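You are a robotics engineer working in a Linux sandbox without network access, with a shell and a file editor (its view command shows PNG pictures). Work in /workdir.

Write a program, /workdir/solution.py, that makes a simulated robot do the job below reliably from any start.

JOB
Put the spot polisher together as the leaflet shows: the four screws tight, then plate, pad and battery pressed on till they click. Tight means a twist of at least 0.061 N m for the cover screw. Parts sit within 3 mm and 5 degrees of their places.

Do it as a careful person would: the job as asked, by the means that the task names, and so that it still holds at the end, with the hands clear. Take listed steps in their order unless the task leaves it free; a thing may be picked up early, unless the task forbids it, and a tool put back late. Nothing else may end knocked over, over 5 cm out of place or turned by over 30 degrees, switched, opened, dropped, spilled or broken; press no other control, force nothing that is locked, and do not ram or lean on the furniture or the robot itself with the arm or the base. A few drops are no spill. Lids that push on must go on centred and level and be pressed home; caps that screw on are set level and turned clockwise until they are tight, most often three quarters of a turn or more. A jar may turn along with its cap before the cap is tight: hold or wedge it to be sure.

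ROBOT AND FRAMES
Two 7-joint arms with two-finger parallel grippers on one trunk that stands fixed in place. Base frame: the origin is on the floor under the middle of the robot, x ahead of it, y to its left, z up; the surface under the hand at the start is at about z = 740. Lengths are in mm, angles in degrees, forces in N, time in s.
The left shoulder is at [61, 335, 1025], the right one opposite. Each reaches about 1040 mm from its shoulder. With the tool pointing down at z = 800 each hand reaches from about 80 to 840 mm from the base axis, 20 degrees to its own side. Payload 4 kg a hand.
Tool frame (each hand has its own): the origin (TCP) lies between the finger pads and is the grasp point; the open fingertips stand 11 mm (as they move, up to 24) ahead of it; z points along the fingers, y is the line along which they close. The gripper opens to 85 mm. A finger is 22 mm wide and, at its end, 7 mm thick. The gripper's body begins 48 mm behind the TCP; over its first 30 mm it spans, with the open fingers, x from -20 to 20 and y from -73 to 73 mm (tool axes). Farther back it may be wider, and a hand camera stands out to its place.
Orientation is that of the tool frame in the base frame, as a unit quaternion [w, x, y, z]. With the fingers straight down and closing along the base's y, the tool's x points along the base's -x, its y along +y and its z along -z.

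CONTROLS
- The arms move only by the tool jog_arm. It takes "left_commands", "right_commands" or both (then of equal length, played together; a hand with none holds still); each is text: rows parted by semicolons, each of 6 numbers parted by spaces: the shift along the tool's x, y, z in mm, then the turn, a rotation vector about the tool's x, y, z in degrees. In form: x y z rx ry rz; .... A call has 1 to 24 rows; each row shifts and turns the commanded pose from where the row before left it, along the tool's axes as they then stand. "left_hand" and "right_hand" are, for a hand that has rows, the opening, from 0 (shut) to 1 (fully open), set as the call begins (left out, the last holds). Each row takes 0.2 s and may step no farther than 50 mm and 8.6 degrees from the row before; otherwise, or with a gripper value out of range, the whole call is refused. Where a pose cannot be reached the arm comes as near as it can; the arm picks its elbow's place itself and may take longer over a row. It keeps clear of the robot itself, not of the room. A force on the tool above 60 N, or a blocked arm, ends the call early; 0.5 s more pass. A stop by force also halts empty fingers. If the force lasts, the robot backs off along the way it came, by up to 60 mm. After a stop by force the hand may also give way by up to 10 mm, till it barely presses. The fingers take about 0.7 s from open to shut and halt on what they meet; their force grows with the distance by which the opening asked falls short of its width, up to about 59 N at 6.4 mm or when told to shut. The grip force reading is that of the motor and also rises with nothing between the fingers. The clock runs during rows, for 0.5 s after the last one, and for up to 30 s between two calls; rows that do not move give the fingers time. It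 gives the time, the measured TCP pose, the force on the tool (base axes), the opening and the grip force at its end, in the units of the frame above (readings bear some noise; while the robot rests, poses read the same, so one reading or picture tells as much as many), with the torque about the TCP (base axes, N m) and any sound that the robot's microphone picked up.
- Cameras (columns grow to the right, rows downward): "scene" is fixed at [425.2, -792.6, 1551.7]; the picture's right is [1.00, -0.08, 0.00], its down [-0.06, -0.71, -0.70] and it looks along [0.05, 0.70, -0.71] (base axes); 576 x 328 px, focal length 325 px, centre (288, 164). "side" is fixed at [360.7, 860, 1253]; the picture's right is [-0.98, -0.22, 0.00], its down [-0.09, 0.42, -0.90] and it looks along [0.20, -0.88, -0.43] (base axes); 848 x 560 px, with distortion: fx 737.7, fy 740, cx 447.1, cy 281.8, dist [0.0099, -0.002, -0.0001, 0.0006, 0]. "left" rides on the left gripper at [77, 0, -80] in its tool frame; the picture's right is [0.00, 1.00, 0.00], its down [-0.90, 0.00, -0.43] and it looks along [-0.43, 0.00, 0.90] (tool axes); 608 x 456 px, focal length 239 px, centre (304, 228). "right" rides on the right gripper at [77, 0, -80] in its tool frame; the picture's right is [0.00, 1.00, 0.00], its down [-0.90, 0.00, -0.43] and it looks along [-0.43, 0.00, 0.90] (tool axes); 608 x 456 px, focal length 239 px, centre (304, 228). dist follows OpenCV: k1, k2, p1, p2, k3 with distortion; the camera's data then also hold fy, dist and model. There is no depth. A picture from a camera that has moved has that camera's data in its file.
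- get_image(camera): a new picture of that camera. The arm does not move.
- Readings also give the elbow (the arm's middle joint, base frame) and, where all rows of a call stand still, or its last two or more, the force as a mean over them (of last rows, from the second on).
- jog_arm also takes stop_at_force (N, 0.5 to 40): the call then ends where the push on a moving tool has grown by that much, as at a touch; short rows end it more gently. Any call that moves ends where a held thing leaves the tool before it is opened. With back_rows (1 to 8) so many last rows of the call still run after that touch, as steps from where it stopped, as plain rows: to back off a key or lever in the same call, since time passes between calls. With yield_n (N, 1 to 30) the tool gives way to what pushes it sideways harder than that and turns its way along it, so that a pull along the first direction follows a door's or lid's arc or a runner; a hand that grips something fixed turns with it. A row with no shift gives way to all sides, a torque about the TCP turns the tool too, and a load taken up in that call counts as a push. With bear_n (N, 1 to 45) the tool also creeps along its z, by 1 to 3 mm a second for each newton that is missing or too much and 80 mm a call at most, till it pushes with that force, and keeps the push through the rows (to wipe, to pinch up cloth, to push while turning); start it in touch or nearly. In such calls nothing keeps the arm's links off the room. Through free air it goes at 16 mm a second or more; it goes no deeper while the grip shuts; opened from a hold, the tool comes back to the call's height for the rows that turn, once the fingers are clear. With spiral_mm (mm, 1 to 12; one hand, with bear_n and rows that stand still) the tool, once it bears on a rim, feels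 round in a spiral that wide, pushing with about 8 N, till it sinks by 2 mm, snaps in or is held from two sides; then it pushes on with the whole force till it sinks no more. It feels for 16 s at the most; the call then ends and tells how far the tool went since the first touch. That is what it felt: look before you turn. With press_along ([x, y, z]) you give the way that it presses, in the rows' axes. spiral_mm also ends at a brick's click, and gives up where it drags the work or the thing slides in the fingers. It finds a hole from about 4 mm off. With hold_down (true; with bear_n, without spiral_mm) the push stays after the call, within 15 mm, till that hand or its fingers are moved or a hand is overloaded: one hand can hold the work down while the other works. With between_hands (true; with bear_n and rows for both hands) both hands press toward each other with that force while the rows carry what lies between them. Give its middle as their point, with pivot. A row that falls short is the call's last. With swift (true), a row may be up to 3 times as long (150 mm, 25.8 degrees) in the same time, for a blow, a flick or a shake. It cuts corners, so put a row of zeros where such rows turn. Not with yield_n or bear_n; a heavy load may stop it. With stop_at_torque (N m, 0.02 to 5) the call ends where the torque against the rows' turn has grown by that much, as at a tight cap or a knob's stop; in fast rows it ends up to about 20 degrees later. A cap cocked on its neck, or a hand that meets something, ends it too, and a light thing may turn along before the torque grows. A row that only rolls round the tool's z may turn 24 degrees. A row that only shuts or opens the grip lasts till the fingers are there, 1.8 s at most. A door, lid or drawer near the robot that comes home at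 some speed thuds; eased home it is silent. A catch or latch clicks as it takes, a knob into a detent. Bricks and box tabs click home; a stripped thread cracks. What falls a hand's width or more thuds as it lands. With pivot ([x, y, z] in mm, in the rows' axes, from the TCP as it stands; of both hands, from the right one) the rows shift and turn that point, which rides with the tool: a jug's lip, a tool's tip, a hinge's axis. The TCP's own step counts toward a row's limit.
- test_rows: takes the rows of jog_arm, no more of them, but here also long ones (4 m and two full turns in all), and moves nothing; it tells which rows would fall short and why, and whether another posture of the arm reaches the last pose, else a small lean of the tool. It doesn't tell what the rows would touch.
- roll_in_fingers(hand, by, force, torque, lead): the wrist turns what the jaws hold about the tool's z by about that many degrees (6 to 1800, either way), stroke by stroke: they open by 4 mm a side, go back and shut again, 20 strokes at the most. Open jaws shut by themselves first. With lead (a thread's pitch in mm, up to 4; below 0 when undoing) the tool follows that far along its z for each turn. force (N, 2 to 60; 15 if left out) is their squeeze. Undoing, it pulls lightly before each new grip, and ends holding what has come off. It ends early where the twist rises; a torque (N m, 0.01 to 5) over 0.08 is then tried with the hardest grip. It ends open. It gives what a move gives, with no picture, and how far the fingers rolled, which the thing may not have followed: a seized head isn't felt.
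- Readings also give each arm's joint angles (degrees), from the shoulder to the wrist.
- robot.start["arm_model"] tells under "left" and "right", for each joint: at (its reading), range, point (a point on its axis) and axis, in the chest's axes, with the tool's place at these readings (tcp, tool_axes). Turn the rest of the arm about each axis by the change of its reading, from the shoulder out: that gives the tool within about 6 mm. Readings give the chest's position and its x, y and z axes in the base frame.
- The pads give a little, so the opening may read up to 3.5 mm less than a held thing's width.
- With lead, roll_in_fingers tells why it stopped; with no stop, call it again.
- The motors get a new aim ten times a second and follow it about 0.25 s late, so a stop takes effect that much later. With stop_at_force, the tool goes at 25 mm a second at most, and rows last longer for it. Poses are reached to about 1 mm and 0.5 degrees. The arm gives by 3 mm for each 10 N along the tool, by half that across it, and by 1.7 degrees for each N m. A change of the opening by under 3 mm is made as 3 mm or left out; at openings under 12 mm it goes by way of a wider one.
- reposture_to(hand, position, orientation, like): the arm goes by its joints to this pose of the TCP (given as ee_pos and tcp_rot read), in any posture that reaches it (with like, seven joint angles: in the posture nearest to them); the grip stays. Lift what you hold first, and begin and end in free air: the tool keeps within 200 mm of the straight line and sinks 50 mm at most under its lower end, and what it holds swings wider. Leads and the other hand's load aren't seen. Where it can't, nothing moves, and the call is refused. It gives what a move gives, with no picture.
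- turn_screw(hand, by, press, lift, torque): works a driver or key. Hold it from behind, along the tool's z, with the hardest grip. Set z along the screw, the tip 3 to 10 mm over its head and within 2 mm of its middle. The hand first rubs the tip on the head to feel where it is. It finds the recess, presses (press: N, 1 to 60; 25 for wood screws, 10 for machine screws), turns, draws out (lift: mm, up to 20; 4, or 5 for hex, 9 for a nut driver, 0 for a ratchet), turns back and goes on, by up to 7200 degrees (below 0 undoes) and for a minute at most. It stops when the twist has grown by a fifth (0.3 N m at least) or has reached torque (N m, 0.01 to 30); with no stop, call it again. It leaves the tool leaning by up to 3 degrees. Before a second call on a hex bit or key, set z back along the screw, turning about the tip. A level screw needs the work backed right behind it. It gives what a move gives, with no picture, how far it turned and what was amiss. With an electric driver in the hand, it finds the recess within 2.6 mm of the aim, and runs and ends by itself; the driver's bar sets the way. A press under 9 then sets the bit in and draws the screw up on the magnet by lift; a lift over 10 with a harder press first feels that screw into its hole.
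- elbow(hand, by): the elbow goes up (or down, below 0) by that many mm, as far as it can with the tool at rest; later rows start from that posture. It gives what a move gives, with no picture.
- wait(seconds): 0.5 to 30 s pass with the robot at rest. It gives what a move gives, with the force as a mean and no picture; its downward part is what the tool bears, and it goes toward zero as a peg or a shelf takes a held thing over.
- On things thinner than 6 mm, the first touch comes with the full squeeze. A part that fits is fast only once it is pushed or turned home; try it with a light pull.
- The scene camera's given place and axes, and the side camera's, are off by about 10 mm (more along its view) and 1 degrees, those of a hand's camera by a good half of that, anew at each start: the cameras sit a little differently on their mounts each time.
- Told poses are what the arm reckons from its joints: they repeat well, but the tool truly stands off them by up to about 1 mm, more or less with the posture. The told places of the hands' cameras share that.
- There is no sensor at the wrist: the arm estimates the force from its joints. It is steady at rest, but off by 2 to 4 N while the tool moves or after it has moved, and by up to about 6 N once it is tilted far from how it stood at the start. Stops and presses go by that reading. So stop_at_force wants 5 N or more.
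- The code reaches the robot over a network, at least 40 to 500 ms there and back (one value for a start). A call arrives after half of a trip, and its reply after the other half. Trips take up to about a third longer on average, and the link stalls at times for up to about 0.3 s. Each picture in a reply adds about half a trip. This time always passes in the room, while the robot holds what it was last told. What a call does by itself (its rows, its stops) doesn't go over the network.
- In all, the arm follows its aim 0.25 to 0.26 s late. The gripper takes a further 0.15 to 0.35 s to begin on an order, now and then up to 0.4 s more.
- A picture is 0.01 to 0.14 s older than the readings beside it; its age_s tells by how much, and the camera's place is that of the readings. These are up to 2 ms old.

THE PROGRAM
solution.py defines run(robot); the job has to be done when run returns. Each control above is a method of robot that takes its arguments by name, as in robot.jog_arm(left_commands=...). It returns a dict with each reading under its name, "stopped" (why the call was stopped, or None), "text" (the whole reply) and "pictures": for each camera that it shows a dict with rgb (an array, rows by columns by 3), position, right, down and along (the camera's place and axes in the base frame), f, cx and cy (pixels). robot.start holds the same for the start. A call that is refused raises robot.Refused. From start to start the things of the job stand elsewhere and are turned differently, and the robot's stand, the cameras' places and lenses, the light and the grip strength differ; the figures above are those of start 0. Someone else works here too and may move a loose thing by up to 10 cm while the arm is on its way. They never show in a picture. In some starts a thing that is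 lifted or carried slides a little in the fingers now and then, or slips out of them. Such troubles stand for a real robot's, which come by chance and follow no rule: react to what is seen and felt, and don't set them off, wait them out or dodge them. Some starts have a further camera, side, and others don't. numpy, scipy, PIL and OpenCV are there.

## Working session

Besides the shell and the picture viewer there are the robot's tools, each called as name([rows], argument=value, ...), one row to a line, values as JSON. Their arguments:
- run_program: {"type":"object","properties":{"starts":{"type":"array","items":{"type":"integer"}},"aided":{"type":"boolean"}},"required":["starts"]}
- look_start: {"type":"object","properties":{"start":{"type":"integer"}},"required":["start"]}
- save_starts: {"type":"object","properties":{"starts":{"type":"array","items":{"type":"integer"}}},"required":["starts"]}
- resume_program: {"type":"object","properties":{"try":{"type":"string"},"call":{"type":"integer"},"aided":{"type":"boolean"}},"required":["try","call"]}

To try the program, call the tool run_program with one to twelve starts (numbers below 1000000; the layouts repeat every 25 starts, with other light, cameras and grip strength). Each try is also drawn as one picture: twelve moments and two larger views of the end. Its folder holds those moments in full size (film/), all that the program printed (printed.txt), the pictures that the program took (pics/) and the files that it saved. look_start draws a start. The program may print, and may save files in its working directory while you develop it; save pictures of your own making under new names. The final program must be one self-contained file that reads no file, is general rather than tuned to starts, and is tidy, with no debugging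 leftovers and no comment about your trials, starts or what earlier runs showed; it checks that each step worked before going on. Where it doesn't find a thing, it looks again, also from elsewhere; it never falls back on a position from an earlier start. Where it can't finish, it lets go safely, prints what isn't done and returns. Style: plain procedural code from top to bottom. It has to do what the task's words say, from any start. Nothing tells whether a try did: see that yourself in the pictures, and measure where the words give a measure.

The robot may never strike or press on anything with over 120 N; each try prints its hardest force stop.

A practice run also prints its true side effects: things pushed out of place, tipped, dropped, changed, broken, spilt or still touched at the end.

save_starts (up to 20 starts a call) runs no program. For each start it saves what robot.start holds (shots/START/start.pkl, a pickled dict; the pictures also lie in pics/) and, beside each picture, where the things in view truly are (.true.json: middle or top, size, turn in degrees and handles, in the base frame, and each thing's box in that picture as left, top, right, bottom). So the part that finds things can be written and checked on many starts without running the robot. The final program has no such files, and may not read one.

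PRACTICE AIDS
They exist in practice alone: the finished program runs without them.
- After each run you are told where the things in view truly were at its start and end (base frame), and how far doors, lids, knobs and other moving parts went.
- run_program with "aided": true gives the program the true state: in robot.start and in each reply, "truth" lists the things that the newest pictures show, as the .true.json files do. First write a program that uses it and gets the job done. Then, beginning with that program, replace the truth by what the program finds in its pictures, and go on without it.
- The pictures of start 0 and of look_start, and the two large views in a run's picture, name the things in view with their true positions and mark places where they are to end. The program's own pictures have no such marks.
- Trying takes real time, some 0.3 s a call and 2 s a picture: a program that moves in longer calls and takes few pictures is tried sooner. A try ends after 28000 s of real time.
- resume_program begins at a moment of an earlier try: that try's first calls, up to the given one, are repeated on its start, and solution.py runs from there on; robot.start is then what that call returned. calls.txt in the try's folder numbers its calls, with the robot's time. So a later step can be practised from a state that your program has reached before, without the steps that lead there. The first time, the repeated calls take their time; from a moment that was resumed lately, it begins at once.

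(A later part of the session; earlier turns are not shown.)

```bash
cd /workdir; cat src/30_sight.py src/40_survey.py
```

```text
# ---------------------------------------------------------------- pictures

def paint_table():
    """For each paint and each colour of a balanced picture: how well they agree, from 0 to 1."""
    r, g, b = np.log((np.indices((64, 64, 64)).reshape(3, -1) + 0.5) / 40 + 0.04)
    table = []
    for name, (red, blue, bright, spread) in PAINTS.items():
        tint = np.array([red, blue])
        seen = np.c_[r - g, b - g]
        share = np.clip(seen @ tint / (tint @ tint + 1e-6), *((0.35, 3) if name in ("red", "blue") else (0.6, 1.6)))
        slack = 0.022 + 0.11 * share * norm(tint) + 0.01 / np.exp(g)
        table.append(np.exp(-0.5 * ((norm(seen - share[:, None] * tint) / slack) ** 2 + (((r + g + b) / 3 - bright) / spread) ** 4)))
    return np.array(table, np.float32)


AGREEMENT = paint_table()
MOUNT = shift(77, 0, -80) @ turn(y=-25.5) @ turn(z=90)


def told_pose(picture):
    T = shift(*picture["position"])
    T[:3, :3] = Rotation.from_matrix(np.array([picture[k] for k in ("right", "down", "along")]).T).as_matrix()
    return T


def faintest(grain, brightness):
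    """The weakest step in a picture that counts as an edge."""
    return 1.5 * grain + np.minimum(brightness / 8, 14)


def develop(hand, picture, width):
    """A view: the picture, its balanced colours, and the distance to its edges for each of eight directions."""
    light = cv2.GaussianBlur(np.asarray(picture["rgb"], np.float32) ** 2, (0, 0), 0.7)
    samples = light[:340:4, ::4].reshape(-1, 3)
    light *= 160 ** 2 / np.median(samples[samples[:, 1] > np.percentile(samples[:, 1], 35)], axis=0)
    image = np.sqrt(light)
    code = np.clip(image / 4, 0, 63).astype(np.int32) @ np.array([4096, 64, 1], np.int32)
    dx, dy = cv2.Sobel(image, -1, 1, 0), cv2.Sobel(image, -1, 0, 1)
    grain = float(np.median(np.hypot(dx, dy).max(axis=2)))
    gain = 30 / faintest(grain, cv2.blur(image.mean(axis=2), (3, 3)))[..., None]
    lines = cv2.Canny(np.int16(dx * gain), np.int16(dy * gain), 30, 54, L2gradient=True) > 0
    doubled = cv2.GaussianBlur(np.dstack([(dx * dx - dy * dy).sum(axis=2), 2 * (dx * dy).sum(axis=2)]), (0, 0), 0.7)
    normal = np.degrees(np.arctan2(doubled[..., 1], doubled[..., 0])) / 2
    gaps = np.array([cv2.distanceTransform(np.uint8(~(lines & (np.abs(wrap(normal - 22.5 * k, 180)) < 24))), cv2.DIST_L2, 5)
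                     for k in range(8)])
    told = shift(*S["offset"][hand] - S["bias"][hand]) @ told_pose(picture)
    tool = told @ inv(MOUNT)
    return dict(hand=hand, width=width, pose=told, tool=tool, f=picture["f"], centre=np.array([picture["cx"], picture["cy"]]) - 0.5,
                imprints={}, light=light, code=code, lines=lines, gaps=np.uint8(np.minimum(gaps * 8, 255)), grain=grain,
                gripper=dict(shape=gripper(round(width)), pose=tool))


def camera(view):
    return view["pose"] @ S["lens"][view["hand"]]["pose"]


def pixels(view, local):
    return view["centre"] + view["f"] * local[..., :2] / np.maximum(local[..., 2:], 5.0)


def project(view, points):
    return pixels(view, carry(inv(camera(view)), points))


def in_frame(view, uv, margin=3):
    return ((uv > margin) & (uv < np.array(view["code"].shape[::-1]) - 1 - margin)).all(axis=-1)


def imprint(view, thing):
    """A thing's depth and its edges in a view, at half the picture's size."""
    key = id(thing["shape"]), thing["pose"].tobytes(), camera(view).tobytes()
    if key not in view["imprints"]:
        shape, T = thing["shape"], inv(camera(view)) @ thing["pose"]
        view["imprints"][key] = []
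        busy = np.array([prism["rough"] or "printed" in shape for prism in shape["prisms"]])[shape["owners"]]
        for points in shape["skin"], np.r_[shape["skin"][busy], edges(shape, inv(T)[:3, 3])[:, :3]]:
            local = carry(T, points)
            uv = pixels(view, local)
            shown = in_frame(view, uv, 0) & (local[:, 2] > 30)
            view["imprints"][key].append((tuple(np.int16(uv[shown, ::-1] / 2 + 0.25).T), np.float32(local[shown, 2])))
    return view["imprints"][key]


def backdrop(view, things):
    """Notes in the view how deep the known things lie at each pixel, and which edges they account for."""
    rows, columns = view["code"].shape
    depth, fresh = np.full((rows // 2, columns // 2), 1e4, np.float32), np.ones((rows // 2, columns // 2), np.float32)
    for thing in things:
        np.minimum.at(depth, *imprint(view, thing)[0])
    depth = cv2.erode(depth, np.ones((3, 3)))
    farthest = cv2.dilate(depth, np.ones((3, 3)))
    for thing in things:
        at, depths = imprint(view, thing)[1]
        fresh[tuple(index[depths < farthest[at] + 7] for index in at)] = 0.3
    view["depth"], view["fresh"] = (cv2.resize(image, (columns, rows), interpolation=cv2.INTER_NEAREST)
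                                    for image in (depth, cv2.erode(fresh, np.ones((3, 3)))))
    shape = view["gripper"]["shape"]
    local = carry(inv(camera(view)) @ view["tool"], shape["skin"])
    for k in range(len(shape["prisms"])):
        own = local[(shape["owners"] == k) & (local[:, 2] > 35)]
        if len(own) > 2:
            hull = cv2.convexHull(np.int32(np.round(pixels(view, own))))
            cv2.fillConvexPoly(view["depth"], hull, 0.0)
            cv2.polylines(view["depth"], [hull], True, 0.0, 7)


# ---------------------------------------------------------------- fitting shapes to edges

def seen_edges(view, thing, others):
    """The edge points and tangents of a thing, in its own frame, that the view can show."""
    eye = camera(view)[:3, 3]
    found = edges(thing["shape"], carry(inv(thing["pose"]), eye))
    found = found[in_frame(view, project(view, carry(thing["pose"], found[:, :3])))]
    found = found[::len(found) // 700 + 1]
    if len(found):
        found = found[~hidden(carry(thing["pose"], found[:, :3]), eye, [thing, view["gripper"], *others])]
    return found


def trace(view, thing, found, reach):
    """For each edge point: how far off the picture's edge lies, how clear it is, and how a shift moves the point."""
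    eye = camera(view)
    local = carry(inv(eye) @ thing["pose"], found[:, :3])
    uv = pixels(view, local)
    along = unit(pixels(view, carry(inv(eye) @ thing["pose"], found[:, :3] + 0.1 * found[:, 3:])) - uv)
    across = np.c_[-along[:, 1], along[:, 0]]
    steps = np.arange(-reach - 1.0, reach + 1.01, 0.25)
    spots = np.float32(uv[:, None] + steps[:, None] * across[:, None])
    profile = sum(cv2.remap(view["light"], spots + np.float32(k * along[:, None]), None, cv2.INTER_LINEAR,
                            borderMode=cv2.BORDER_REPLICATE) for k in (-0.8, 0, 0.8)) / 3
    slope, contrast = (norm(p[:, 4:] - p[:, :-4]) / np.sqrt(3) for p in (profile, np.sqrt(profile)))
    steps = steps[2:-2]
    peaks = np.pad((slope[:, 1:-1] >= slope[:, :-2]) & (slope[:, 1:-1] >= slope[:, 2:]), ((0, 0), (1, 1)))
    clear = peaks * contrast / (contrast + faintest(view["grain"], np.sqrt(profile[:, 2:-2]).mean(axis=2)) / 4)
    best = np.argmax(clear * np.exp(-0.5 * (steps / reach) ** 2), axis=1)
    weights = (slope / 1000) ** 4 * np.exp(-0.5 * ((steps - steps[best][:, None]) / 0.6) ** 2)
    offsets = weights @ steps / (weights.sum(axis=1) + 1e-20)
    pull = np.c_[across, -(across * local[:, :2]).sum(axis=1) / local[:, 2]] * view["f"] / local[:, 2:]
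    return offsets, clear[np.arange(len(best)), best], pull @ eye[:3, :3].T


def clarity(views, thing, others):
    """How strong, on the whole, the pictures' edges are along those of a thing."""
    total, count = 0.0, 1e-6
    for view in views:
        found = seen_edges(view, thing, others)
        if len(found) > 5:
            off, clear, _ = trace(view, thing, found, 1.5)
            weight = max(norm(camera(view)[:3, 3] - middle(thing)), 120) ** -2
            total, count = total + weight * (clear / (1 + (off / 1.2) ** 4)).sum(), count + weight * len(found)
    return total / count


def middle(thing):
    return carry(thing["pose"], thing["shape"]["middle"])


def pivot(frame):
    """The axes in which a frame's spread is given: a held thing's grip, else base axes for things."""
    if "grip" in frame:
        return frame["grip"]
    return shift(*middle(frame)) if "shape" in frame else frame["pose"]


def adjust(sights, loose, others=(), reaches=(5, 3, 3, 2, 1.5, 1.5)):
    """Moves the loose frames, each within its spread, till the things lie on the edges in their views.

    sights holds (view, thing) pairs; loose holds (frame, spread) pairs, a frame being a thing, a view or a lens.
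    """
    slots = {id(frame): slice(6 * k, 6 * k + 6) for k, (frame, _) in enumerate(loose)}
    spreads = np.concatenate([spread for _, spread in loose]) + 1e-4
    moved = np.zeros(len(spreads))
    for stage, reach in enumerate(reaches):
        if stage % 3 == 0:
            traced = [(view, thing, seen_edges(view, thing, [t for t in others if t is not thing])) for view, thing in sights]
        rows, offsets, weights = [], [], []
        for view, thing, found in traced:
            if len(found) < 6:
                continue
            off, clear, pull = trace(view, thing, found, reach)
            points, row = carry(thing["pose"], found[:, :3]), np.zeros((len(found), len(spreads)))
            for frame, T, sign in (thing, pivot(thing), 1), (S["lens"][view["hand"]], camera(view), -1), (view, pivot(view), -1):
                if id(frame) in slots:
                    lever = np.radians(np.cross(points - T[:3, 3], pull))
                    row[:, slots[id(frame)]] = sign * np.c_[pull @ T[:3, :3], lever @ T[:3, :3]]
            rows.append(row)
            offsets.append(off)
            weights.append(clear ** 2 * min(1.0, 100 / len(found)))
        if not rows:
            return
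        rows, offsets, weights = np.vstack(rows), np.concatenate(offsets), np.concatenate(weights)
        step = np.zeros(len(spreads))
        for _ in range(4):
            trust = weights / (1 + ((offsets - rows @ step) / (0.35 * reach)) ** 2) * min(1.0, 2 / reach) ** 2
            step = np.linalg.solve((rows.T * trust) @ rows + np.diag(spreads ** -2),
                                   (rows.T * trust) @ offsets - moved / spreads ** 2)
        moved += step
        for frame, _ in loose:
            frame["pose"] = pivot(frame) @ nudge(step[slots[id(frame)]]) @ inv(pivot(frame)) @ frame["pose"]


# ---------------------------------------------------------------- searching for shapes

HEIGHTS = np.linspace(0.994, -0.994, 170)
DIRECTIONS = np.c_[np.cos(2.39996 * np.arange(170)), np.sin(2.39996 * np.arange(170)), HEIGHTS / np.sqrt(1 - HEIGHTS ** 2)]
DIRECTIONS = np.float32(unit(DIRECTIONS))
MARKS = 36
FLOOR = np.array([200.0, -700.0])


def some(rows, count, weights=None):
    return rows[S["rng"].choice(len(rows), count, len(rows) < count or weights is not None,
                                None if weights is None else weights / weights.sum())]


def evenly(rows, weights):
    return rows[np.searchsorted(np.cumsum(weights), (np.arange(MARKS) + 0.5) / MARKS * weights.sum())]


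def sketch(shape, direction):
    """As seen from a direction: some edge points, their neighbours along the edge, some skin points and their paints."""
    eye, thing = shape["middle"] + direction * (200 + shape["size"].max()), [dict(shape=shape, pose=np.eye(4))]
    lines = some(edges(shape, eye), 8 * MARKS)
    lines = lines[~hidden(lines[:, :3], eye, thing)]
    flat, ways = np.cross(lines[:, :3], direction), unit(np.cross(lines[:, 3:], direction))
    crowd = (norm(flat[:, None] - flat) < 1 + shape["size"].max() / 40).sum(axis=1) * np.sqrt(((ways @ ways.T) ** 8).sum(axis=1) + 1)
    lines = evenly(lines, 1 / crowd)
    spots = some(np.arange(len(shape["skin"])), 8 * MARKS)
    facing = np.maximum(solid_gap(shape["prisms"], shape["skin"][spots] + 0.5 * direction), 0)
    spots = evenly(spots, facing ** 2 * ~hidden(shape["skin"][spots], eye, thing) + 1e-9)
    return np.r_[lines[:, :3], shape["skin"][spots], lines[:, :3] + 0.5 * lines[:, 3:]], shape["paints"][spots]


def glance(views, shape, poses, slack):
    """How well each pose of a shape agrees with the views in edges and in colour; slack is in mm."""
    if "sketches" not in shape:
        shape["sketches"] = np.full((len(DIRECTIONS), 3 * MARKS, 3), np.nan, np.float32), np.zeros((len(DIRECTIONS), MARKS), int)
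    points, paints = shape["sketches"]
    sums, counts, cover = np.zeros((len(poses), 2)), np.zeros((len(poses), 2)), np.zeros(len(poses))
    for view in views:
        T = np.float32(inv(camera(view)) @ poses)
        middle = T[:, :3, :3] @ np.float32(shape["middle"]) + T[:, :3, 3]
        shown = np.flatnonzero(in_frame(view, pixels(view, middle), -shape["size"].max() / 2) & (middle[:, 2] > 30))
        T, scale = T[shown], view["f"] / middle[shown, 2:]
        picks = np.argmax(-(middle[shown, None] @ T[:, :3, :3])[:, 0] @ DIRECTIONS.T, axis=1)
        for k in np.unique(picks[np.isnan(points[picks, 0, 0])]):
            points[k], paints[k] = sketch(shape, DIRECTIONS[k])
        local = points[picks] @ T[:, :3, :3].transpose(0, 2, 1) + T[:, None, :3, 3]
        uv = pixels(view, local)
        along, uv = uv[:, 2 * MARKS:] - uv[:, :MARKS], uv[:, :2 * MARKS]
        inside = in_frame(view, uv)
        at = np.where(inside, np.int32(uv[..., 1] + 0.5) * view["code"].shape[1] + np.int32(uv[..., 0] + 0.5), 0)
        seen = inside & (view["depth"].ravel()[at] > local[:, :2 * MARKS, 2] - 9)
        cover[shown] += seen[:, :MARKS].mean(axis=1) * inside.mean(axis=1) ** 2 + shape.get("printed", 0)
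        seen = seen * np.minimum(scale, 2) / MARKS
        slant = np.int32(np.arctan2(along[..., 1], along[..., 0]) * (8 / np.pi) + 12.5) % 8
        misses = view["gaps"].reshape(8, -1)[slant, at[:, :MARKS]] / (8.8 + 8 * slack * scale)
        if shape.get("printed"):
            colours = view["gaps"].reshape(8, -1)[:, at[:, MARKS:]].min(axis=0) < 50
        else:
            colours = AGREEMENT[paints[picks], view["code"].ravel()[at[:, MARKS:]]]
            seen[:, MARKS:] *= np.where(paints[picks] > 1, 6, 1)
        marks = np.c_[view["fresh"].ravel()[at[:, :MARKS]] / (1 + misses ** 4), colours]
        sums[shown] += (marks * seen).reshape(-1, 2, MARKS).sum(axis=2)
        counts[shown] += seen.reshape(-1, 2, MARKS).sum(axis=2)
    lines, colours = (sums / (counts + 0.1)).T
    return lines * (0.25 + 0.75 * np.minimum(colours / 0.55, 1)) * np.minimum(cover / min(0.4 * len(views), 1.2), 1)


def merit(views, shape, pose):
    """The agreement of one pose, marked down where poses beside it agree as well."""
    aside = [shift(*(0.45 * shape["size"].max() * turn(z=angle)[:3, 0])) @ pose for angle in heading(pose[:3, 2]) + np.arange(0, 360, 45)]
    own, *others = glance(views, shape, np.array([pose, *aside]), 0.7)
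    return min(own, 2.5 * (own - max(others)))


def cells(points):
    return tuple(np.moveaxis(np.int32(np.clip((points[..., :2] - FLOOR) / 2, 0, (499, 699))), -1, 0))


def relief(things):
    """The height of the table and the things on it, in cells of 2 mm."""
    ground = np.full((500, 700), S["table"], np.float32)
    for thing in things:
        points = carry(thing["pose"], thing["shape"]["skin"])
        np.maximum.at(ground, cells(points), np.float32(points[:, 2]))
    return cv2.morphologyEx(ground, cv2.MORPH_CLOSE, np.ones((3, 3)))


def rest(shape, poses, ground):
    """Lets each pose down, or raises it, till the shape rests on the ground."""
    if "feet" not in shape:
        shape["feet"] = np.unique(shape["skin"][np.argmax(shape["skin"] @ DIRECTIONS.T, axis=0)], axis=0)
    feet = shape["feet"] @ poses[:, :3, :3].transpose(0, 2, 1) + poses[:, None, :3, 3]
    poses[:, 2, 3] += (ground[cells(feet)] - feet[..., 2]).max(axis=1)
    return poses


def guesses(views, shape, count, tumbled, region):
    """Poses that put a point of the shape on a pixel of its colour, with the middle inside the region."""
    found = []
    for cue in shape["cues"]:
        paint, rays = list(PAINTS).index(cue), []
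        for view in views:
            weights = AGREEMENT[paint, view["code"]] ** 2 * (view["depth"] > 0) * np.where(view["depth"] < 1e4, 0.3, 1)
            weights *= view["fresh"] ** 3
            if not any(PAINTS[cue][:2]) or cue == "paper":
                weights *= view["gaps"].min(axis=0) < 14
            v, u = np.nonzero(weights > 0.02)
            T = camera(view)
            ways = lift((np.c_[u, v] - view["centre"]) / view["f"], 1) @ T[:3, :3].T
            depth = np.minimum(view["depth"][v, u], (T[2, 3] - S["table"]) / np.maximum(-ways[:, 2], 0.05))
            spots = T[:3, 3] + ways * depth[:, None]
            inside = (np.abs(spots[:, :2] - region[0]) < region[1] + shape["size"].max()).all(axis=1)
            rays.append(np.c_[spots, ways / np.minimum(ways[:, 2:], -0.05), weights[v, u]][inside])
        rays = np.vstack(rays)
        if len(rays):
            rays = some(rays, count // len(shape["cues"]), rays[:, 6])
            attitudes = Rotation.random(len(rays), S["rng"]) if tumbled else Rotation.from_euler(
                "yz", np.c_[S["rng"].choice(shape["lies"], len(rays)), S["rng"].uniform(0, 360, len(rays))], degrees=True)
            poses = np.tile(np.eye(4), (len(rays), 1, 1))
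            poses[:, :3, :3] = attitudes.as_matrix()
            anchors = attitudes.apply(some(shape["skin"][shape["paints"] == paint], len(rays)))
            above = rest(shape, poses, np.zeros((500, 700)))[:, 2, 3] + anchors[:, 2]
            poses[:, :3, 3] = rays[:, :3] + rays[:, 3:6] * above[:, None] - anchors
            found.append(poses[(np.abs(poses[:, :2, :3] @ shape["middle"] + poses[:, :2, 3] - region[0]) < region[1]).all(axis=1)])
    return np.vstack(found) if found else np.zeros((0, 4, 4))


def shake(shape, poses, reach, tumbled):
    """The poses, each moved about by some reach."""
    sizes = reach * S["rng"].uniform(0.2, 1, (len(poses), 1))
    spins = S["rng"].normal(size=(len(poses), 3)) * sizes / (0.35 * shape["size"].max()) * (tumbled, tumbled, 1)
    out = poses.copy()
    out[:, :3, :3] = Rotation.from_rotvec(spins).as_matrix() @ poses[:, :3, :3]
    out[:, :3, 3] += (poses - out)[:, :3, :3] @ shape["middle"] + S["rng"].normal(size=(len(poses), 3)) * sizes
    return out


def search(views, shape, others, tumbled, region):
    """The few poses of a shape, resting on the table or on the other things, that agree best with the views."""
    ground = cv2.erode(relief(others), np.ones((3, 3)))
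    for view in views:
        backdrop(view, others)
    poses = guesses(views, shape, 12000 if tumbled else 3000, tumbled, region)
    if not len(poses):
        return []
    first = 2 + shape["size"].max() / 22
    for slack, keep in np.geomspace((first, 200 if tumbled else 70), (0.8, 14), 12 if tumbled else 7):
        poses = rest(shape, poses, ground)
        poses = poses[np.argsort(-glance(views, shape, poses, slack))]
        places = (poses[:, :2, :3] @ shape["middle"] + poses[:, :2, 3]) / (3 * first)
        kinds = np.c_[places, 1.5 * poses[:, :3, 2], poses[:, :2, 0] * (shape["turns"] < 5)]
        best = poses[np.sort(np.unique(np.round(kinds), axis=0, return_index=True)[1])[:int(keep)]]
        poses = np.vstack([best, shake(shape, np.repeat(best, 12, axis=0), slack, tumbled),
                           shake(shape, np.repeat(best[:8], 25, axis=0), slack, tumbled)])
    return sorted(best, key=lambda pose: -merit(views, shape, pose))[:3]


# ---------------------------------------------------------------- finding things

TABLE = np.array([640.0, 0.0]), np.array([320.0, 540.0])
FIXTURES = "body", "key stand", "block", "leaflet"
SCREWS = "screw 1", "screw 2", "screw 3", "screw 4"
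EASIEST_FIRST = ("pad", "shroud", "battery", "plate", "counterweight", "cover", "blue bearing", "red bearing", "spindle",
                 "spacer", *SCREWS)
GOOD, FAIR, POOR = 0.55, 0.45, 0.33


def shape_of(name):
    return SHAPES["screw" if name in SCREWS else name]


def tilt(thing):
    return angle_between(thing["pose"][:3, 2], UP)


def all_but(*names):
    return [thing for name, thing in S["things"].items() if name not in names]


def about_middle(thing, T):
    """The thing's pose after a turn T, given in base axes, about its middle."""
    return shift(*middle(thing)) @ T @ shift(*-middle(thing)) @ thing["pose"]


def settle(views, thing, others, spread=2.0):
    """Fits a thing finely. One that lies on the table in its usual way is held to that."""
    sights = [(view, thing) for view in views]
    adjust(sights, [(thing, spread * np.array([1, 1, 1, 2, 2, 2]))], others, (3, 2, 2, 1.5))
    if thing["shape"].get("reversible") and tilt(thing) > 90:
        thing["pose"] = thing["pose"] @ shift(z=thing["shape"]["size"][2]) @ turn(x=180)
    lie, axis = thing["shape"]["lies"][0], thing["pose"][:3, 2]
    flat = about_middle(thing, swing(axis, (turn(z=heading(axis)) @ turn(y=lie))[:3, 2]))
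    flat = rest(thing["shape"], flat[None], np.full((500, 700), S["table"]))[0]
    if abs(tilt(thing) - lie) < 4 + lie / 15 and middle(thing)[2] < carry(flat, thing["shape"]["middle"])[2] + 2:
        thing["pose"] = flat
        adjust(sights, [(thing, [1, 1, 0.3, 0, 0, 2])], others, (2, 1.5, 1.5))
    for view in views:
        backdrop(view, others)
    oddness = min(abs(tilt(thing) - usual) for usual in thing["shape"]["lies"]) / 1500
    thing["merit"] = (merit(views, thing["shape"], thing["pose"]) + clarity(views, thing, others)) / 2 - oddness
    return thing


def find(name, views, region, tumbled):
    """The likeliest place of a thing in a region, as far as the views show; None if nothing looks like it."""
    shape, others = shape_of(name), all_but(name)
    found = [settle(views, dict(shape=shape, pose=pose), others) for pose in search(views, shape, others, tumbled, region)]
    found = [thing for thing in found if (np.abs(middle(thing)[:2] - TABLE[0]) < TABLE[1]).all()
             and not any(twin["shape"] is shape and norm(middle(twin) - middle(thing)) < 6 for twin in others)]
    return max(found, key=lambda thing: thing["merit"], default=None)


def calibrate(views):
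    """Finds how the cameras really sit, from the fingers and the polisher's body, and with that the fixed things."""
    pads = []
    for hand in HANDS:
        own = [view for view in views if view["hand"] == hand]
        ideal = fingers(np.eye(4), own[0]["width"])
        still = [dict(view, pose=MOUNT, gripper=ideal, depth=np.full(view["code"].shape, 1e4), fresh=np.ones(view["code"].shape))
                 for view in own]
        best = np.zeros(3)
        for slack in 5, 2.5, 1.2:
            offsets = best + S["rng"].normal(size=(1000, 3)) * slack * (1.3, 1.3, 3)
            poses = np.array([MOUNT @ shift(*-offset) @ inv(MOUNT) @ ideal["pose"] for offset in offsets])
            best = offsets[np.argmax(glance(still, ideal["shape"], poses, slack))]
        S["lens"][hand]["pose"] = shift(*best)
        pads += [(view, ideal) for view in still]
    lenses = [(S["lens"][hand], [4, 4, 4, 1, 1, 1]) for hand in HANDS]
    adjust(pads, [(lens, [3, 3, 3, 0, 0, 1]) for lens, _ in lenses])
    for name in FIXTURES:
        found = [dict(shape=SHAPES[name], pose=pose) for _ in range(2)
                 for pose in search(views, SHAPES[name], all_but(), False, (TABLE[0], TABLE[1] + 190))]
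        for thing in found:
            adjust([(view, thing) for view in views], [(thing, [9, 9, 3, 0.5, 0.5, 3])], all_but(), (9, 6, 4, 3, 2, 2))
            thing["merit"] = glance(views, thing["shape"], thing["pose"][None], 2)[0]
        if not found:
            raise Trouble("the %s is not to be seen" % name)
        S["things"][name] = max(found, key=lambda thing: thing["merit"])
        if name != "leaflet":
            S["things"][name]["pose"] = shift(*S["things"][name]["pose"][:3, 3]) @ turn(z=heading(S["things"][name]["pose"][:3, 0]))
            adjust(pads + [(view, thing) for view in views for thing in all_but()],
                   lenses + [(thing, [5, 5, 5, 0, 0, 3]) for thing in all_but()] + [(view, [0.3] * 3 + [0.03] * 3) for view in views],
                   all_but(), (7, 5, 3, 2, 1.5, 1.5))
            S["table"] = S["things"]["body"]["pose"][2, 3]


def take_stock(views, names, least=FAIR):
    """Finds loose parts anywhere on the table: first lying as they mostly do, then in any attitude."""
    for name in names:
        S["things"].pop(name, None)
    for attitudes, enough in ([False], GOOD), ([False, True], least):
        for name in (name for name in names if name not in S["things"]):
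            found = max(filter(None, (find(name, views, TABLE, tumbled) for tumbled in attitudes)), key=lambda t: t["merit"], default=None)
            if found and found["merit"] > enough:
                S["things"][name] = found
```

```bash
cd /workdir; cat src/45_ways.py src/50_plan.py
```

```text
# ---------------------------------------------------------------- getting about

def roof(things, margin):
    """The relief of the things, and of those that went missing, widened on all sides by a margin."""
    size = 2 * int(margin / 2) + 1
    return cv2.dilate(relief(things + S["missed"]), cv2.getStructuringElement(cv2.MORPH_ELLIPSE, (size, size)))


def rise_needed(T, points, ceiling):
    points = carry(T, points)
    return max(0.0, (ceiling[cells(points)] + 12 - points[:, 2]).max())


def within_reach(hand, T):
    """The pose, drawn in toward the shoulder if the arm would be overstretched."""
    span = T[:3, 3] - 309.5 * T[:3, 2] - S["shoulder"][hand]
    spare = np.sqrt(729 ** 2 - span[2] ** 2) - norm(span[:2])
    return shift(*unit(span[:2]) * min(spare, 0)) @ T


def unwind(hand):
    """Lifts an arm whose shoulder or wrist has turned over, or is at a stop, and parks it in its usual posture."""
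    joints, (x, y, z, w) = S["reading"][hand + "_joint angles"], Rotation.from_matrix(PARKING[hand][:3, :3]).as_quat()
    if min(joints[1], joints[5]) < 0 or np.abs(joints).max() > 174.3:
        for height in 920, 1000:
            move(hand, [within_reach(hand, shift(z=max(0, height - S["aim"][hand][2, 3])) @ S["aim"][hand])])
        reply = call("reposture_to", hand=hand, position=PARKING[hand][:3, 3].tolist(), orientation=[w, x, y, z],
                     like=[0, 25, 0, 85, 0, 70, 0])
        S["aim"][hand] = where(hand)
        arrive(hand, reply)


def travel(hand, target, width=None):
    """Takes the hand, and what it holds, to a pose: straight up, over what lies between, and straight down."""
    other = HANDS[hand == "left"]
    if other in S["busy"] and target is not PARKING[hand]:
        travel(other, PARKING[other])
        S["busy"].remove(other)
    S["busy"].add(hand)
    unwind(hand)
    held = S["held"] if S["held"] and S["held"]["hand"] == hand else None
    points = [gripper(round(w))["skin"] for w in (opening(hand), width) if w is not None]
    if held:
        points.append(carry(inv(held["hold"]), shape_of(held["name"])["skin"]))
    ceiling, points = roof(all_but(held and held["name"]), 22), np.vstack(points)
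    if norm((target - S["aim"][hand])[:2, 3]) > 25:
        ceiling = np.maximum(ceiling, S["table"] + (35 if held else 80))
    poses = [S["aim"][hand], *way(hand, S["aim"][hand], target, 40, hand_roll(hand))]
    own = np.array([T[2, 3] for T in poses])
    needs = np.array([rise_needed(T, points, ceiling) for T in poses])
    heights = np.pad(np.where(needs > 0, own + needs, 0), 1)
    heights = np.maximum(own, np.max([heights[:-2], heights[1:-1], heights[2:]], axis=0))
    heights = np.minimum(np.maximum.accumulate(heights), np.maximum.accumulate(heights[::-1])[::-1])
    stops = [within_reach(hand, shift(z=z - T[2, 3]) @ T) for T, z in zip(poses, heights)] + [target]
    if width is not None and needs[0] > 0:
        arrive(hand, move(hand, stops[:1]))
    arrive(hand, move(hand, stops, 48, width, rests=2))
    resync(hand, where(hand))


def arrive(hand, reply):
    """Checks that a move ended where it should, and that what the hand held is still there."""
    held = S["held"]
    if held and held["hand"] == hand:
        thing = S["things"][held["name"]]
        thing["pose"] = where(hand) @ inv(held["hold"])
        if opening(hand) < min(0.45 * held["width"], held["width"] - 3) or S["reading"][hand + "_grip_force"] < 2:
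            thing["pose"] = rest(thing["shape"], thing["pose"][None], relief(all_but(held["name"])))[0]
            S["held"] = None
            raise Trouble("the %s slipped out" % held["name"])
    if reply["stopped"]:
        raise Trouble("the %s arm was stopped: %s" % (hand, reply["stopped"]))


PARKING = {hand: tool_pose((380, 500 * SIDE[hand], 1000), 20 * SIDE[hand]) for hand in HANDS}
STATIONS = [(480, 400, 0, 0), (690, 400, 0, 22), (720, 200, 0, 25), (680, 10, 0, 25), (500, 30, -50, 0), (470, 200, 0, 0)]


def look(hand):
    """A view from a hand's camera. The fixed things that it shows correct the hand's reckoning."""
    view = develop(hand, S["robot"].get_image(camera=hand)["pictures"][hand], opening(hand))
    resync(hand, view["tool"])
    if S["things"]:
        reckoned = view["pose"]
        view["pose"] = shift(*-S["offset"][hand]) @ reckoned
        adjust([(view, S["things"][name]) for name in FIXTURES[:3]], [(view, [0.8, 0.8, 0.6, 0, 0, 0])], all_but(), (4, 2, 1.5, 1.5))
        change = shift(*(view["pose"] - reckoned)[:3, 3])
        S["offset"][hand], S["aim"][hand] = carry(change, S["offset"][hand]), change @ S["aim"][hand]
        view["tool"] = view["gripper"]["pose"] = change @ view["tool"]
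    return view


def survey(height, aside=0):
    """Views of the whole table from both hands."""
    views = []
    for hand in HANDS:
        for x, y, yaw, lean in STATIONS:
            travel(hand, tool_pose((x - aside, SIDE[hand] * (y + aside), height), SIDE[hand] * yaw, lean), 85)
            views.append(look(hand))
    return views


def viewpoint(hand, points, bearing, others, ceiling):
    """A handy pose from which the camera sees most of the points, from the side that the bearing names if it can."""
    point, choices = points.mean(axis=0), []
    for slant, distance, yaw, lean in itertools.product((36, 22, 8), (150, 190, 240), range(-120, 121, 30), (0, 15, 30, 45)):
        T = tool_pose((0, 0, 0), yaw, lean)
        eye = point + distance * (turn(z=bearing) @ turn(y=slant))[:3, 2]
        T[:3, 3] = eye - carry(T, MOUNT[:3, 3])
        x, y, z = carry(inv(T @ MOUNT), point)
        if abs(x) < 0.8 * z and -0.5 * z < y < 0.1 * z:
            choices.append((strain(hand, T) + (36 - slant) / 12 + distance / 50 + apart(T, S["aim"][hand])[1] / 60, T, eye))
    for cost, T, eye in sorted(choices, key=lambda choice: choice[0]):
        if np.isfinite(cost) and not rise_needed(T, gripper(85)["skin"], ceiling) and hidden(points, eye, others).mean() < 0.45:
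            return T


def nearer_hand(point):
    if len(S["busy"]) == 1 and norm((point - S["shoulder"][min(S["busy"])])[:2]) < 640:
        return min(S["busy"])
    return HANDS[int(point[1] < 0)]


def crown(thing):
    """Some points on the upper third of a thing."""
    points = carry(thing["pose"], thing["shape"]["skin"])
    points = points[points[:, 2] > points[:, 2].max() - 0.35 * np.ptp(points[:, 2])]
    return points[::len(points) // 30 + 1] + UP


def look_around(points, but=None):
    """Close views of some points from three sides."""
    hand, views, ceiling = nearer_hand(points[0]), [], roof(all_but(), 22)
    start = heading((S["aim"][hand] @ MOUNT)[:3, 3] - points[0])
    for bearing in start + np.array([0, 120, 240]):
        T = viewpoint(hand, points, bearing, all_but(but), ceiling)
        if T is not None:
            travel(hand, T, 85)
            views.append(look(hand))
    return views


def recognise(name, views, known):
    """The part as close views show it best: near where it was known to be, or else farther off."""
    for view in views:
        backdrop(view, all_but(name))
    raised = np.array([shift(z=rise) @ known["pose"] for rise in np.arange(0, 26, 1.5)])
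    starts = raised[sorted({0, np.argmax(glance(views, known["shape"], raised, 1))})]
    best = max((settle(views, dict(known, pose=pose), all_but(name)) for pose in starts), key=lambda thing: thing["merit"])
    best["merit"] += 0.12 * known.get("placed", False)
    place = middle(known)[:2]
    for reach, tumbled in (15, False), (25, True), (200, False), (200, True):
        if reach < 100 or best["merit"] < GOOD:
            found = find(name, views, (place, np.full(2, reach)), tumbled)
            if found and found["merit"] > max(best["merit"] + (0.04 if tumbled else 0.01), GOOD * (reach > 100)):
                best = found
    return best


def nooks():
    """Places beside and within the fixed things that are hard to see from afar."""
    return [carry(S["things"][name]["pose"], [spot]) for name, spot in (
        ("block", (0, -35, 24)), ("block", (-60, 20, 5)), ("body", (70, -200, 5)), ("body", (70, -30, 5)), ("body", (0, 0, 130)),
        ("body", (-70, -30, 5)), ("body", (-70, -220, 5)))]


def locate(name):
    """Brings a part's pose up to date from close by. One that isn't where it was is looked for everywhere."""
    hunts = [lambda: survey(950, 0), *(functools.partial(look_around, spot) for spot in nooks()), lambda: survey(920, 50)]
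    if name not in S["things"]:
        hunts.insert(0, hunts.pop(1))
    for least, hunt in (FAIR, None), *itertools.product((FAIR, POOR), hunts):
        if hunt:
            take_stock(hunt(), [name], least)
        for _ in range(3):
            known = S["things"].get(name)
            if not known:
                break
            views = look_around(crown(known), name)
            found = recognise(name, views, known) if views else None
            S["missed"].append(S["things"].pop(name))
            if found and found["merit"] > least:
                S["things"][name] = found
                if norm(middle(found) - middle(known)) < 20:
                    return S["missed"].clear()
    raise Lost("the %s is nowhere to be seen" % name)


# ---------------------------------------------------------------- choosing a grasp

BACK_OFF = 35.0
STEEPEST = 61.0
SPINS = {spin: turn(z=spin) for spin in range(-360, 360, 15)}


def seats(name):
    """The free places where a part comes to rest on the polisher, before it is pressed home or screwed in."""
    shape = shape_of(name)
    poses = [S["things"]["body"]["pose"] @ shift(*place, shape.get("click", 0)) @ shape["seat"] for place in shape.get("places", [(0, 0)])]
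    return [P for P in poses if not any(thing["shape"] is shape and norm((middle(thing) - P[:3, 3])[:2]) < 3 for thing in all_but(name))]


def holds(shape):
    """The ways to hold a shape, apart from the side they come from: each with its tool pose in the shape's frame."""
    if "holds" not in shape:
        shape["holds"] = []
        for line in shape["grips"]:
            width = shape.get("soft", line["width"])
            points, tip = gripper(round(line["width"] + 3))["skin"] + (0, 0, 1), tip_reach(width)
            points = points[points[:, 2] > -60]
            for height, pitch, side, depth in itertools.product(line["heights"], range(-180, 180, 10), (0, -5, 5, -8.5, 8.5),
                                                                (1, 2, 3, 4.5, 6.5, 9, 14)):
                T = shift(0, line["offset"], height) @ DOWN @ turn(y=pitch) @ shift(side, 0, depth - tip)
                stretch = carry(inv(T), np.linspace(line["low"], line["high"], 60)[:, None] * UP)
                touch = np.mean((np.abs(stretch[:, 0]) < 10.2) & (stretch[:, 2] < tip - 1.2) & (stretch[:, 2] > tip - 36))
                touch *= line["high"] - line["low"]
                if touch > 2.2 and gap(dict(shape=shape, pose=inv(SPINS[line["spins"][0]] @ T)), points, 1).min() > 0.7:
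                    lever = norm(carry(inv(T), shape["middle"])[[0, 2]] - (0, tip - 8))
                    cost = 9 / min(touch, 14) + abs(side) / 15 + min(abs(pitch), 90) / 60 + lever / 60 + (line["width"] < 6)
                    shape["holds"].append(dict(pose=T, cost=cost, spins=line["spins"], span=line["width"], width=width))
    return shape["holds"]


def clamps(thing, widest):
    """Rough holds across a thing from any side; they serve only to bring it into the open."""
    skin, found = carry(thing["pose"], thing["shape"]["skin"]), []
    for yaw, lean, side in itertools.product(range(0, 360, 15), (0, 20, 40), (0, -4, 4, -7, 7)):
        T = tool_pose(middle(thing), yaw, lean) @ shift(x=side)
        local = carry(inv(T), skin)
        local = local[np.abs(local[:, 0]) < 11]
        span = np.ptp(local[:, 1])
        if span < min(widest, 74):
            ends = [local[np.abs(local[:, 1] - end) < 0.4].mean(axis=0) for end in (local[:, 1].min(), local[:, 1].max())]
            G = T @ shift(0, local[:, 1].min() + span / 2, 3 + span / 8 - tip_reach(span))
            G[2, 3] += max(0, S["table"] + 1.2 - carry(G, gripper(round(span))["skin"])[:, 2].min())
            if all(z < tip_reach(span) - 0.5 for _, _, z in carry(inv(G) @ T, ends)):
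                askew = angle_between(ends[1] - ends[0], np.eye(3)[1])
                found.append(dict(pose=inv(thing["pose"]) @ G, cost=6 + askew / 30 + abs(side) / 7 + lean / 20 + span / 25,
                                  spins=[0], span=span, width=thing["shape"].get("soft", span), rough=True))
    return found


def room_for(name, margin=0.0):
    return all_but(name), roof(all_but(name), 8), margin


def crowding(poses, width, room):
    """The cost of having the gripper at these poses: it grows near things, and is infinite where they collide."""
    others, ceiling, margin = room
    points = np.vstack([carry(T, gripper(round(width))["skin"]) for T in poses])
    low = points[:, 2].min() - S["table"]
    points, nearest = points[points[:, 2] < ceiling[cells(points)] + 6], 6.0
    for thing in others:
        if len(points) and low > 0.4 and nearest >= 0.6:
            nearest = min(nearest, gap(thing, points, 7).min() - margin)
    return np.inf if low <= 0.4 or nearest < 0.6 else 0.3 / min(low, 3) + 1.5 / nearest - 0.35


def retreat(T):
    """The way by which the open hand comes to a grasp and leaves it."""
    back = T @ shift(z=-BACK_OFF)
    return [T, T @ shift(z=-BACK_OFF / 4), T @ shift(z=-BACK_OFF / 2), back, shift(z=25) @ back, shift(z=60) @ back]


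def clearing(T, hold, room, plays):
    """The cost of a grasp at T, coming, lifting and going, and how far to open the fingers for it."""
    widths = [min(85, max(13, hold["span"] + play)) for play in plays]
    if not np.isfinite(crowding([T], widths[-1], room)):
        return np.inf, None
    more, width = min((crowding(retreat(T), w, room) + 4 / (w - hold["span"]), w) for w in widths)
    return more + crowding([shift(z=z) @ T for z in (0, 8, 20, 45)], hold["width"], room), width


def effort(hand, T):
    lean = angle_between(T[:3, 2], -UP)
    if lean > STEEPEST or not np.isfinite(strain(hand, shift(z=50) @ T)):
        return np.inf
    return strain(hand, T) + (lean / 60) ** 2


def seatings(name, grip_pose):
    """The poses in which a part may be let go on the polisher: on its seat, or so little above that it slides there."""
    turns, drops = min(shape_of(name)["turns"], 12), shape_of(name).get("drops", [0])
    if grip_pose[2, 2] > -np.cos(np.radians(STEEPEST)):
        return []
    return [(0.3 * (drop - drops[0]), P @ shift(z=drop) @ SPINS[360 * k // turns])
            for P in seats(name) for drop in drops for k in range(turns)]


def elbow_room(name, height):
    """For each cell: how far it is from the nearest other thing that reaches above the height."""
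    return 2 * cv2.distanceTransform(np.uint8(relief(all_but(name)) < height), cv2.DIST_L2, 5)


def laid(shape, poses, spot):
    """The poses, moved so that the shape rests on the table at the spot."""
    poses[:, :2, 3] = spot - poses[:, :2, :3] @ shape["middle"]
    return rest(shape, poses, np.full((500, 700), S["table"] + 0.5))


def free_spots(name):
    """Clear spots on the table that both hands reach, the roomiest first."""
    clear, found = elbow_room(name, S["table"] + 2), []
    for y in -140, 0, 140:
        spots = np.array(list(itertools.product(range(440, 531, 10), range(y - 60, y + 61, 10))), float)
        found.append(spots[np.argmax(np.minimum(clear[cells(spots)], 100) - 0.1 * norm(spots - (470, y)))])
    found.sort(key=lambda spot: -clear[cells(spot)])
    return found[:1] + [spot for spot in found[1:] if clear[cells(spot)] > shape_of(name)["size"].max() / 2 + 30]


def outlook(name, spot, ends):
    """For each way in which a part's axis may point at the spot: the cost of taking it from there to its seat."""
    shape = shape_of(name)
    poses = laid(shape, np.array([SPINS[yaw] @ turn(y=shape["lies"][0]) for yaw in range(0, 360, 30)]), spot)
    poses = poses[:12 if shape["lies"][0] else 1]
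    return np.resize([min(15, best_grasp(name, spun(shape, P), holds(shape), seatings, ends)["cost"]) for P in poses], 12)


def stagings(name, grip_pose, spots):
    """Poses in which a held part may be set down, costed by how ill it then lies for the next grasp."""
    shape, found = shape_of(name), []
    amiss = {lean: abs(angle_between((tool_pose((0, 0, 0), 0, lean) @ inv(grip_pose))[:3, 2], UP) - shape["lies"][0])
             for lean in range(-60, 61, 10)}
    for (spot, costs), lean in itertools.product(spots, sorted(amiss, key=amiss.get)[:4]):
        poses = laid(shape, np.array([tool_pose((0, 0, 0), yaw, lean) @ inv(grip_pose) for yaw in range(0, 360, 30)]), spot)
        found += [(amiss[lean] / 10 + costs[round(heading(P[:3, 2]) / 30) % 12] + norm(P[:2, 2]) + P[0, 2], P) for P in poses]
    return found


def cheapest(hand, hold, grip_pose, choices, room):
    """Of some (cost, pose) choices for leaving a part, the best once reach and room are counted in."""
    best = dict(cost=np.inf)
    for cost, P in sorted(((cost + effort(hand, P @ grip_pose), P) for cost, P in choices), key=lambda choice: choice[0]):
        if cost + 0.6 < best["cost"]:
            more, width = clearing(P @ grip_pose, hold, room, (12, 6))
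            if cost + more < best["cost"]:
                best = dict(cost=cost + more, goal=P, release=width)
    return best


def spun(shape, pose):
    """The pose, with a round shape turned about its own axis so that its x rises as steeply as it can."""
    return pose @ turn(z=heading(pose[2])) if shape["turns"] > 4 and abs(pose[2, 2]) < 0.99 else pose


def best_grasp(name, pose, choices, goals, ends, shunned=(), margin=0.8):
    """The cheapest way to take a part by one of the holds and leave it in one of the poses that goals gives.

    ends keeps what was found out about leaving it."""
    room, picks, best = room_for(name), [], dict(cost=np.inf)
    for hold in choices:
        poses = pose @ np.array([SPINS[spin] for spin in hold["spins"]]) @ hold["pose"]
        usable = (poses[:, 2, 2] < -np.cos(np.radians(STEEPEST))) & (np.abs(poses[:, 2, 1]) < 0.66)
        usable &= poses[:, 2, 3] + poses[:, 2, 2] * tip_reach(hold["width"]) - 9.5 * np.abs(poses[:, 2, 0]) > S["table"]
        picks += [(hold["cost"] + 4 * T[2, 1] ** 2, hold, spin, T) for spin, T, ok in zip(hold["spins"], poses, usable) if ok]
    for first, hold, spin, T in sorted(picks, key=lambda pick: pick[0]):
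        cleared, grip_pose = None, SPINS[spin] @ hold["pose"]
        for hand in HANDS if first + 1.2 < best["cost"] else ():
            key = hand, id(hold), spin * (shape_of(name)["turns"] < 5)
            cost = first + effort(hand, T) + sum(2 for h, other in shunned if h == hand and apart(other, T)[1] < 25)
            if cost + 0.5 + ends.get(key, dict(cost=0.7))["cost"] >= best["cost"]:
                continue
            more, width = cleared = cleared or clearing(T, hold, (*room[:2], margin), (20, 12, 6))
            if key not in ends and cost + more + 0.7 < best["cost"]:
                ends[key] = cheapest(hand, hold, grip_pose, goals(name, grip_pose), room)
            if key in ends and cost + more + ends[key]["cost"] < best["cost"]:
                best = hold | ends[key] | dict(name=name, hand=hand, hold=grip_pose, opening=width, cost=cost + more + ends[key]["cost"])
    return best


def plan(name, shunned, bold):
    """The best way to take a part to its seat, or else to a place where it can be taken better; None if there is none.

    A bold plan lets the fingers graze what is beside the part, and may take a long part by its ends."""
    thing, ends, margin = S["things"][name], {}, -1.0 if bold else 0.8
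    shape = thing["shape"]
    thing["pose"] = spun(shape, thing["pose"])
    grasp = dict(best_grasp(name, thing["pose"], holds(shape), seatings, ends, shunned, margin), final=True)
    if grasp["cost"] > 10:
        spots = [(spot, outlook(name, spot, ends) + 0.3 * k) for k, spot in enumerate(free_spots(name))]
        choices = holds(shape) + clamps(thing, np.inf if bold else 1.6 * np.median(shape["size"]))
        staged = best_grasp(name, thing["pose"], choices, functools.partial(stagings, spots=spots), {}, shunned, margin)
        if staged["cost"] - 2 < grasp["cost"]:
            grasp = dict(staged, final=False)
    return grasp if np.isfinite(grasp["cost"]) else None


def plan_shove(name):
    """A hand, and the poses between which its shut fingers push a hemmed-in part toward more room; or None."""
    thing, room, choices = S["things"][name], room_for(name, 0.8), []
    skin = carry(thing["pose"], thing["shape"]["skin"])
    floor = skin[:, 2].min()
    clear = elbow_room(name, floor + 2.5)
    for bearing in range(0, 360, 15):
        step = SPINS[bearing][:3, 0]
        spare = [clear[cells(skin + length * step)].min() for length in (0, 12, 24, 36)]
        for hand, yaw, lean, side in itertools.product(HANDS, range(0, 360, 30), (0, 15, 30), (0, -6, 6)):
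            place = middle(thing) + (((skin - middle(thing)) @ step).min() - 16) * step + side * np.cross(UP, step)
            T = tool_pose((*place[:2], floor + 1.2 + 10 * np.sin(np.radians(lean))), yaw, lean) @ shift(z=-tip_reach(0))
            if min(spare) >= spare[0] - 2:
                cost = effort(hand, T) + effort(hand, shift(*45 * step) @ T) + abs(side) / 6 + step[0] - min(spare[-1], 30) / 4
                choices.append((cost, hand, T, step))
    for cost, hand, T, step in sorted(choices, key=lambda choice: choice[0]):
        poses = [shift(*length * step + rise * UP) @ T for length in (0, 15, 30, 45) for rise in (0, 30)]
        if np.isfinite(cost) and np.isfinite(crowding(poses, 0, room)) and np.isfinite(crowding(poses[:2], 0, ([thing], roof([thing], 8), 0))):
            return hand, poses[0], poses[-2]
    return None
```

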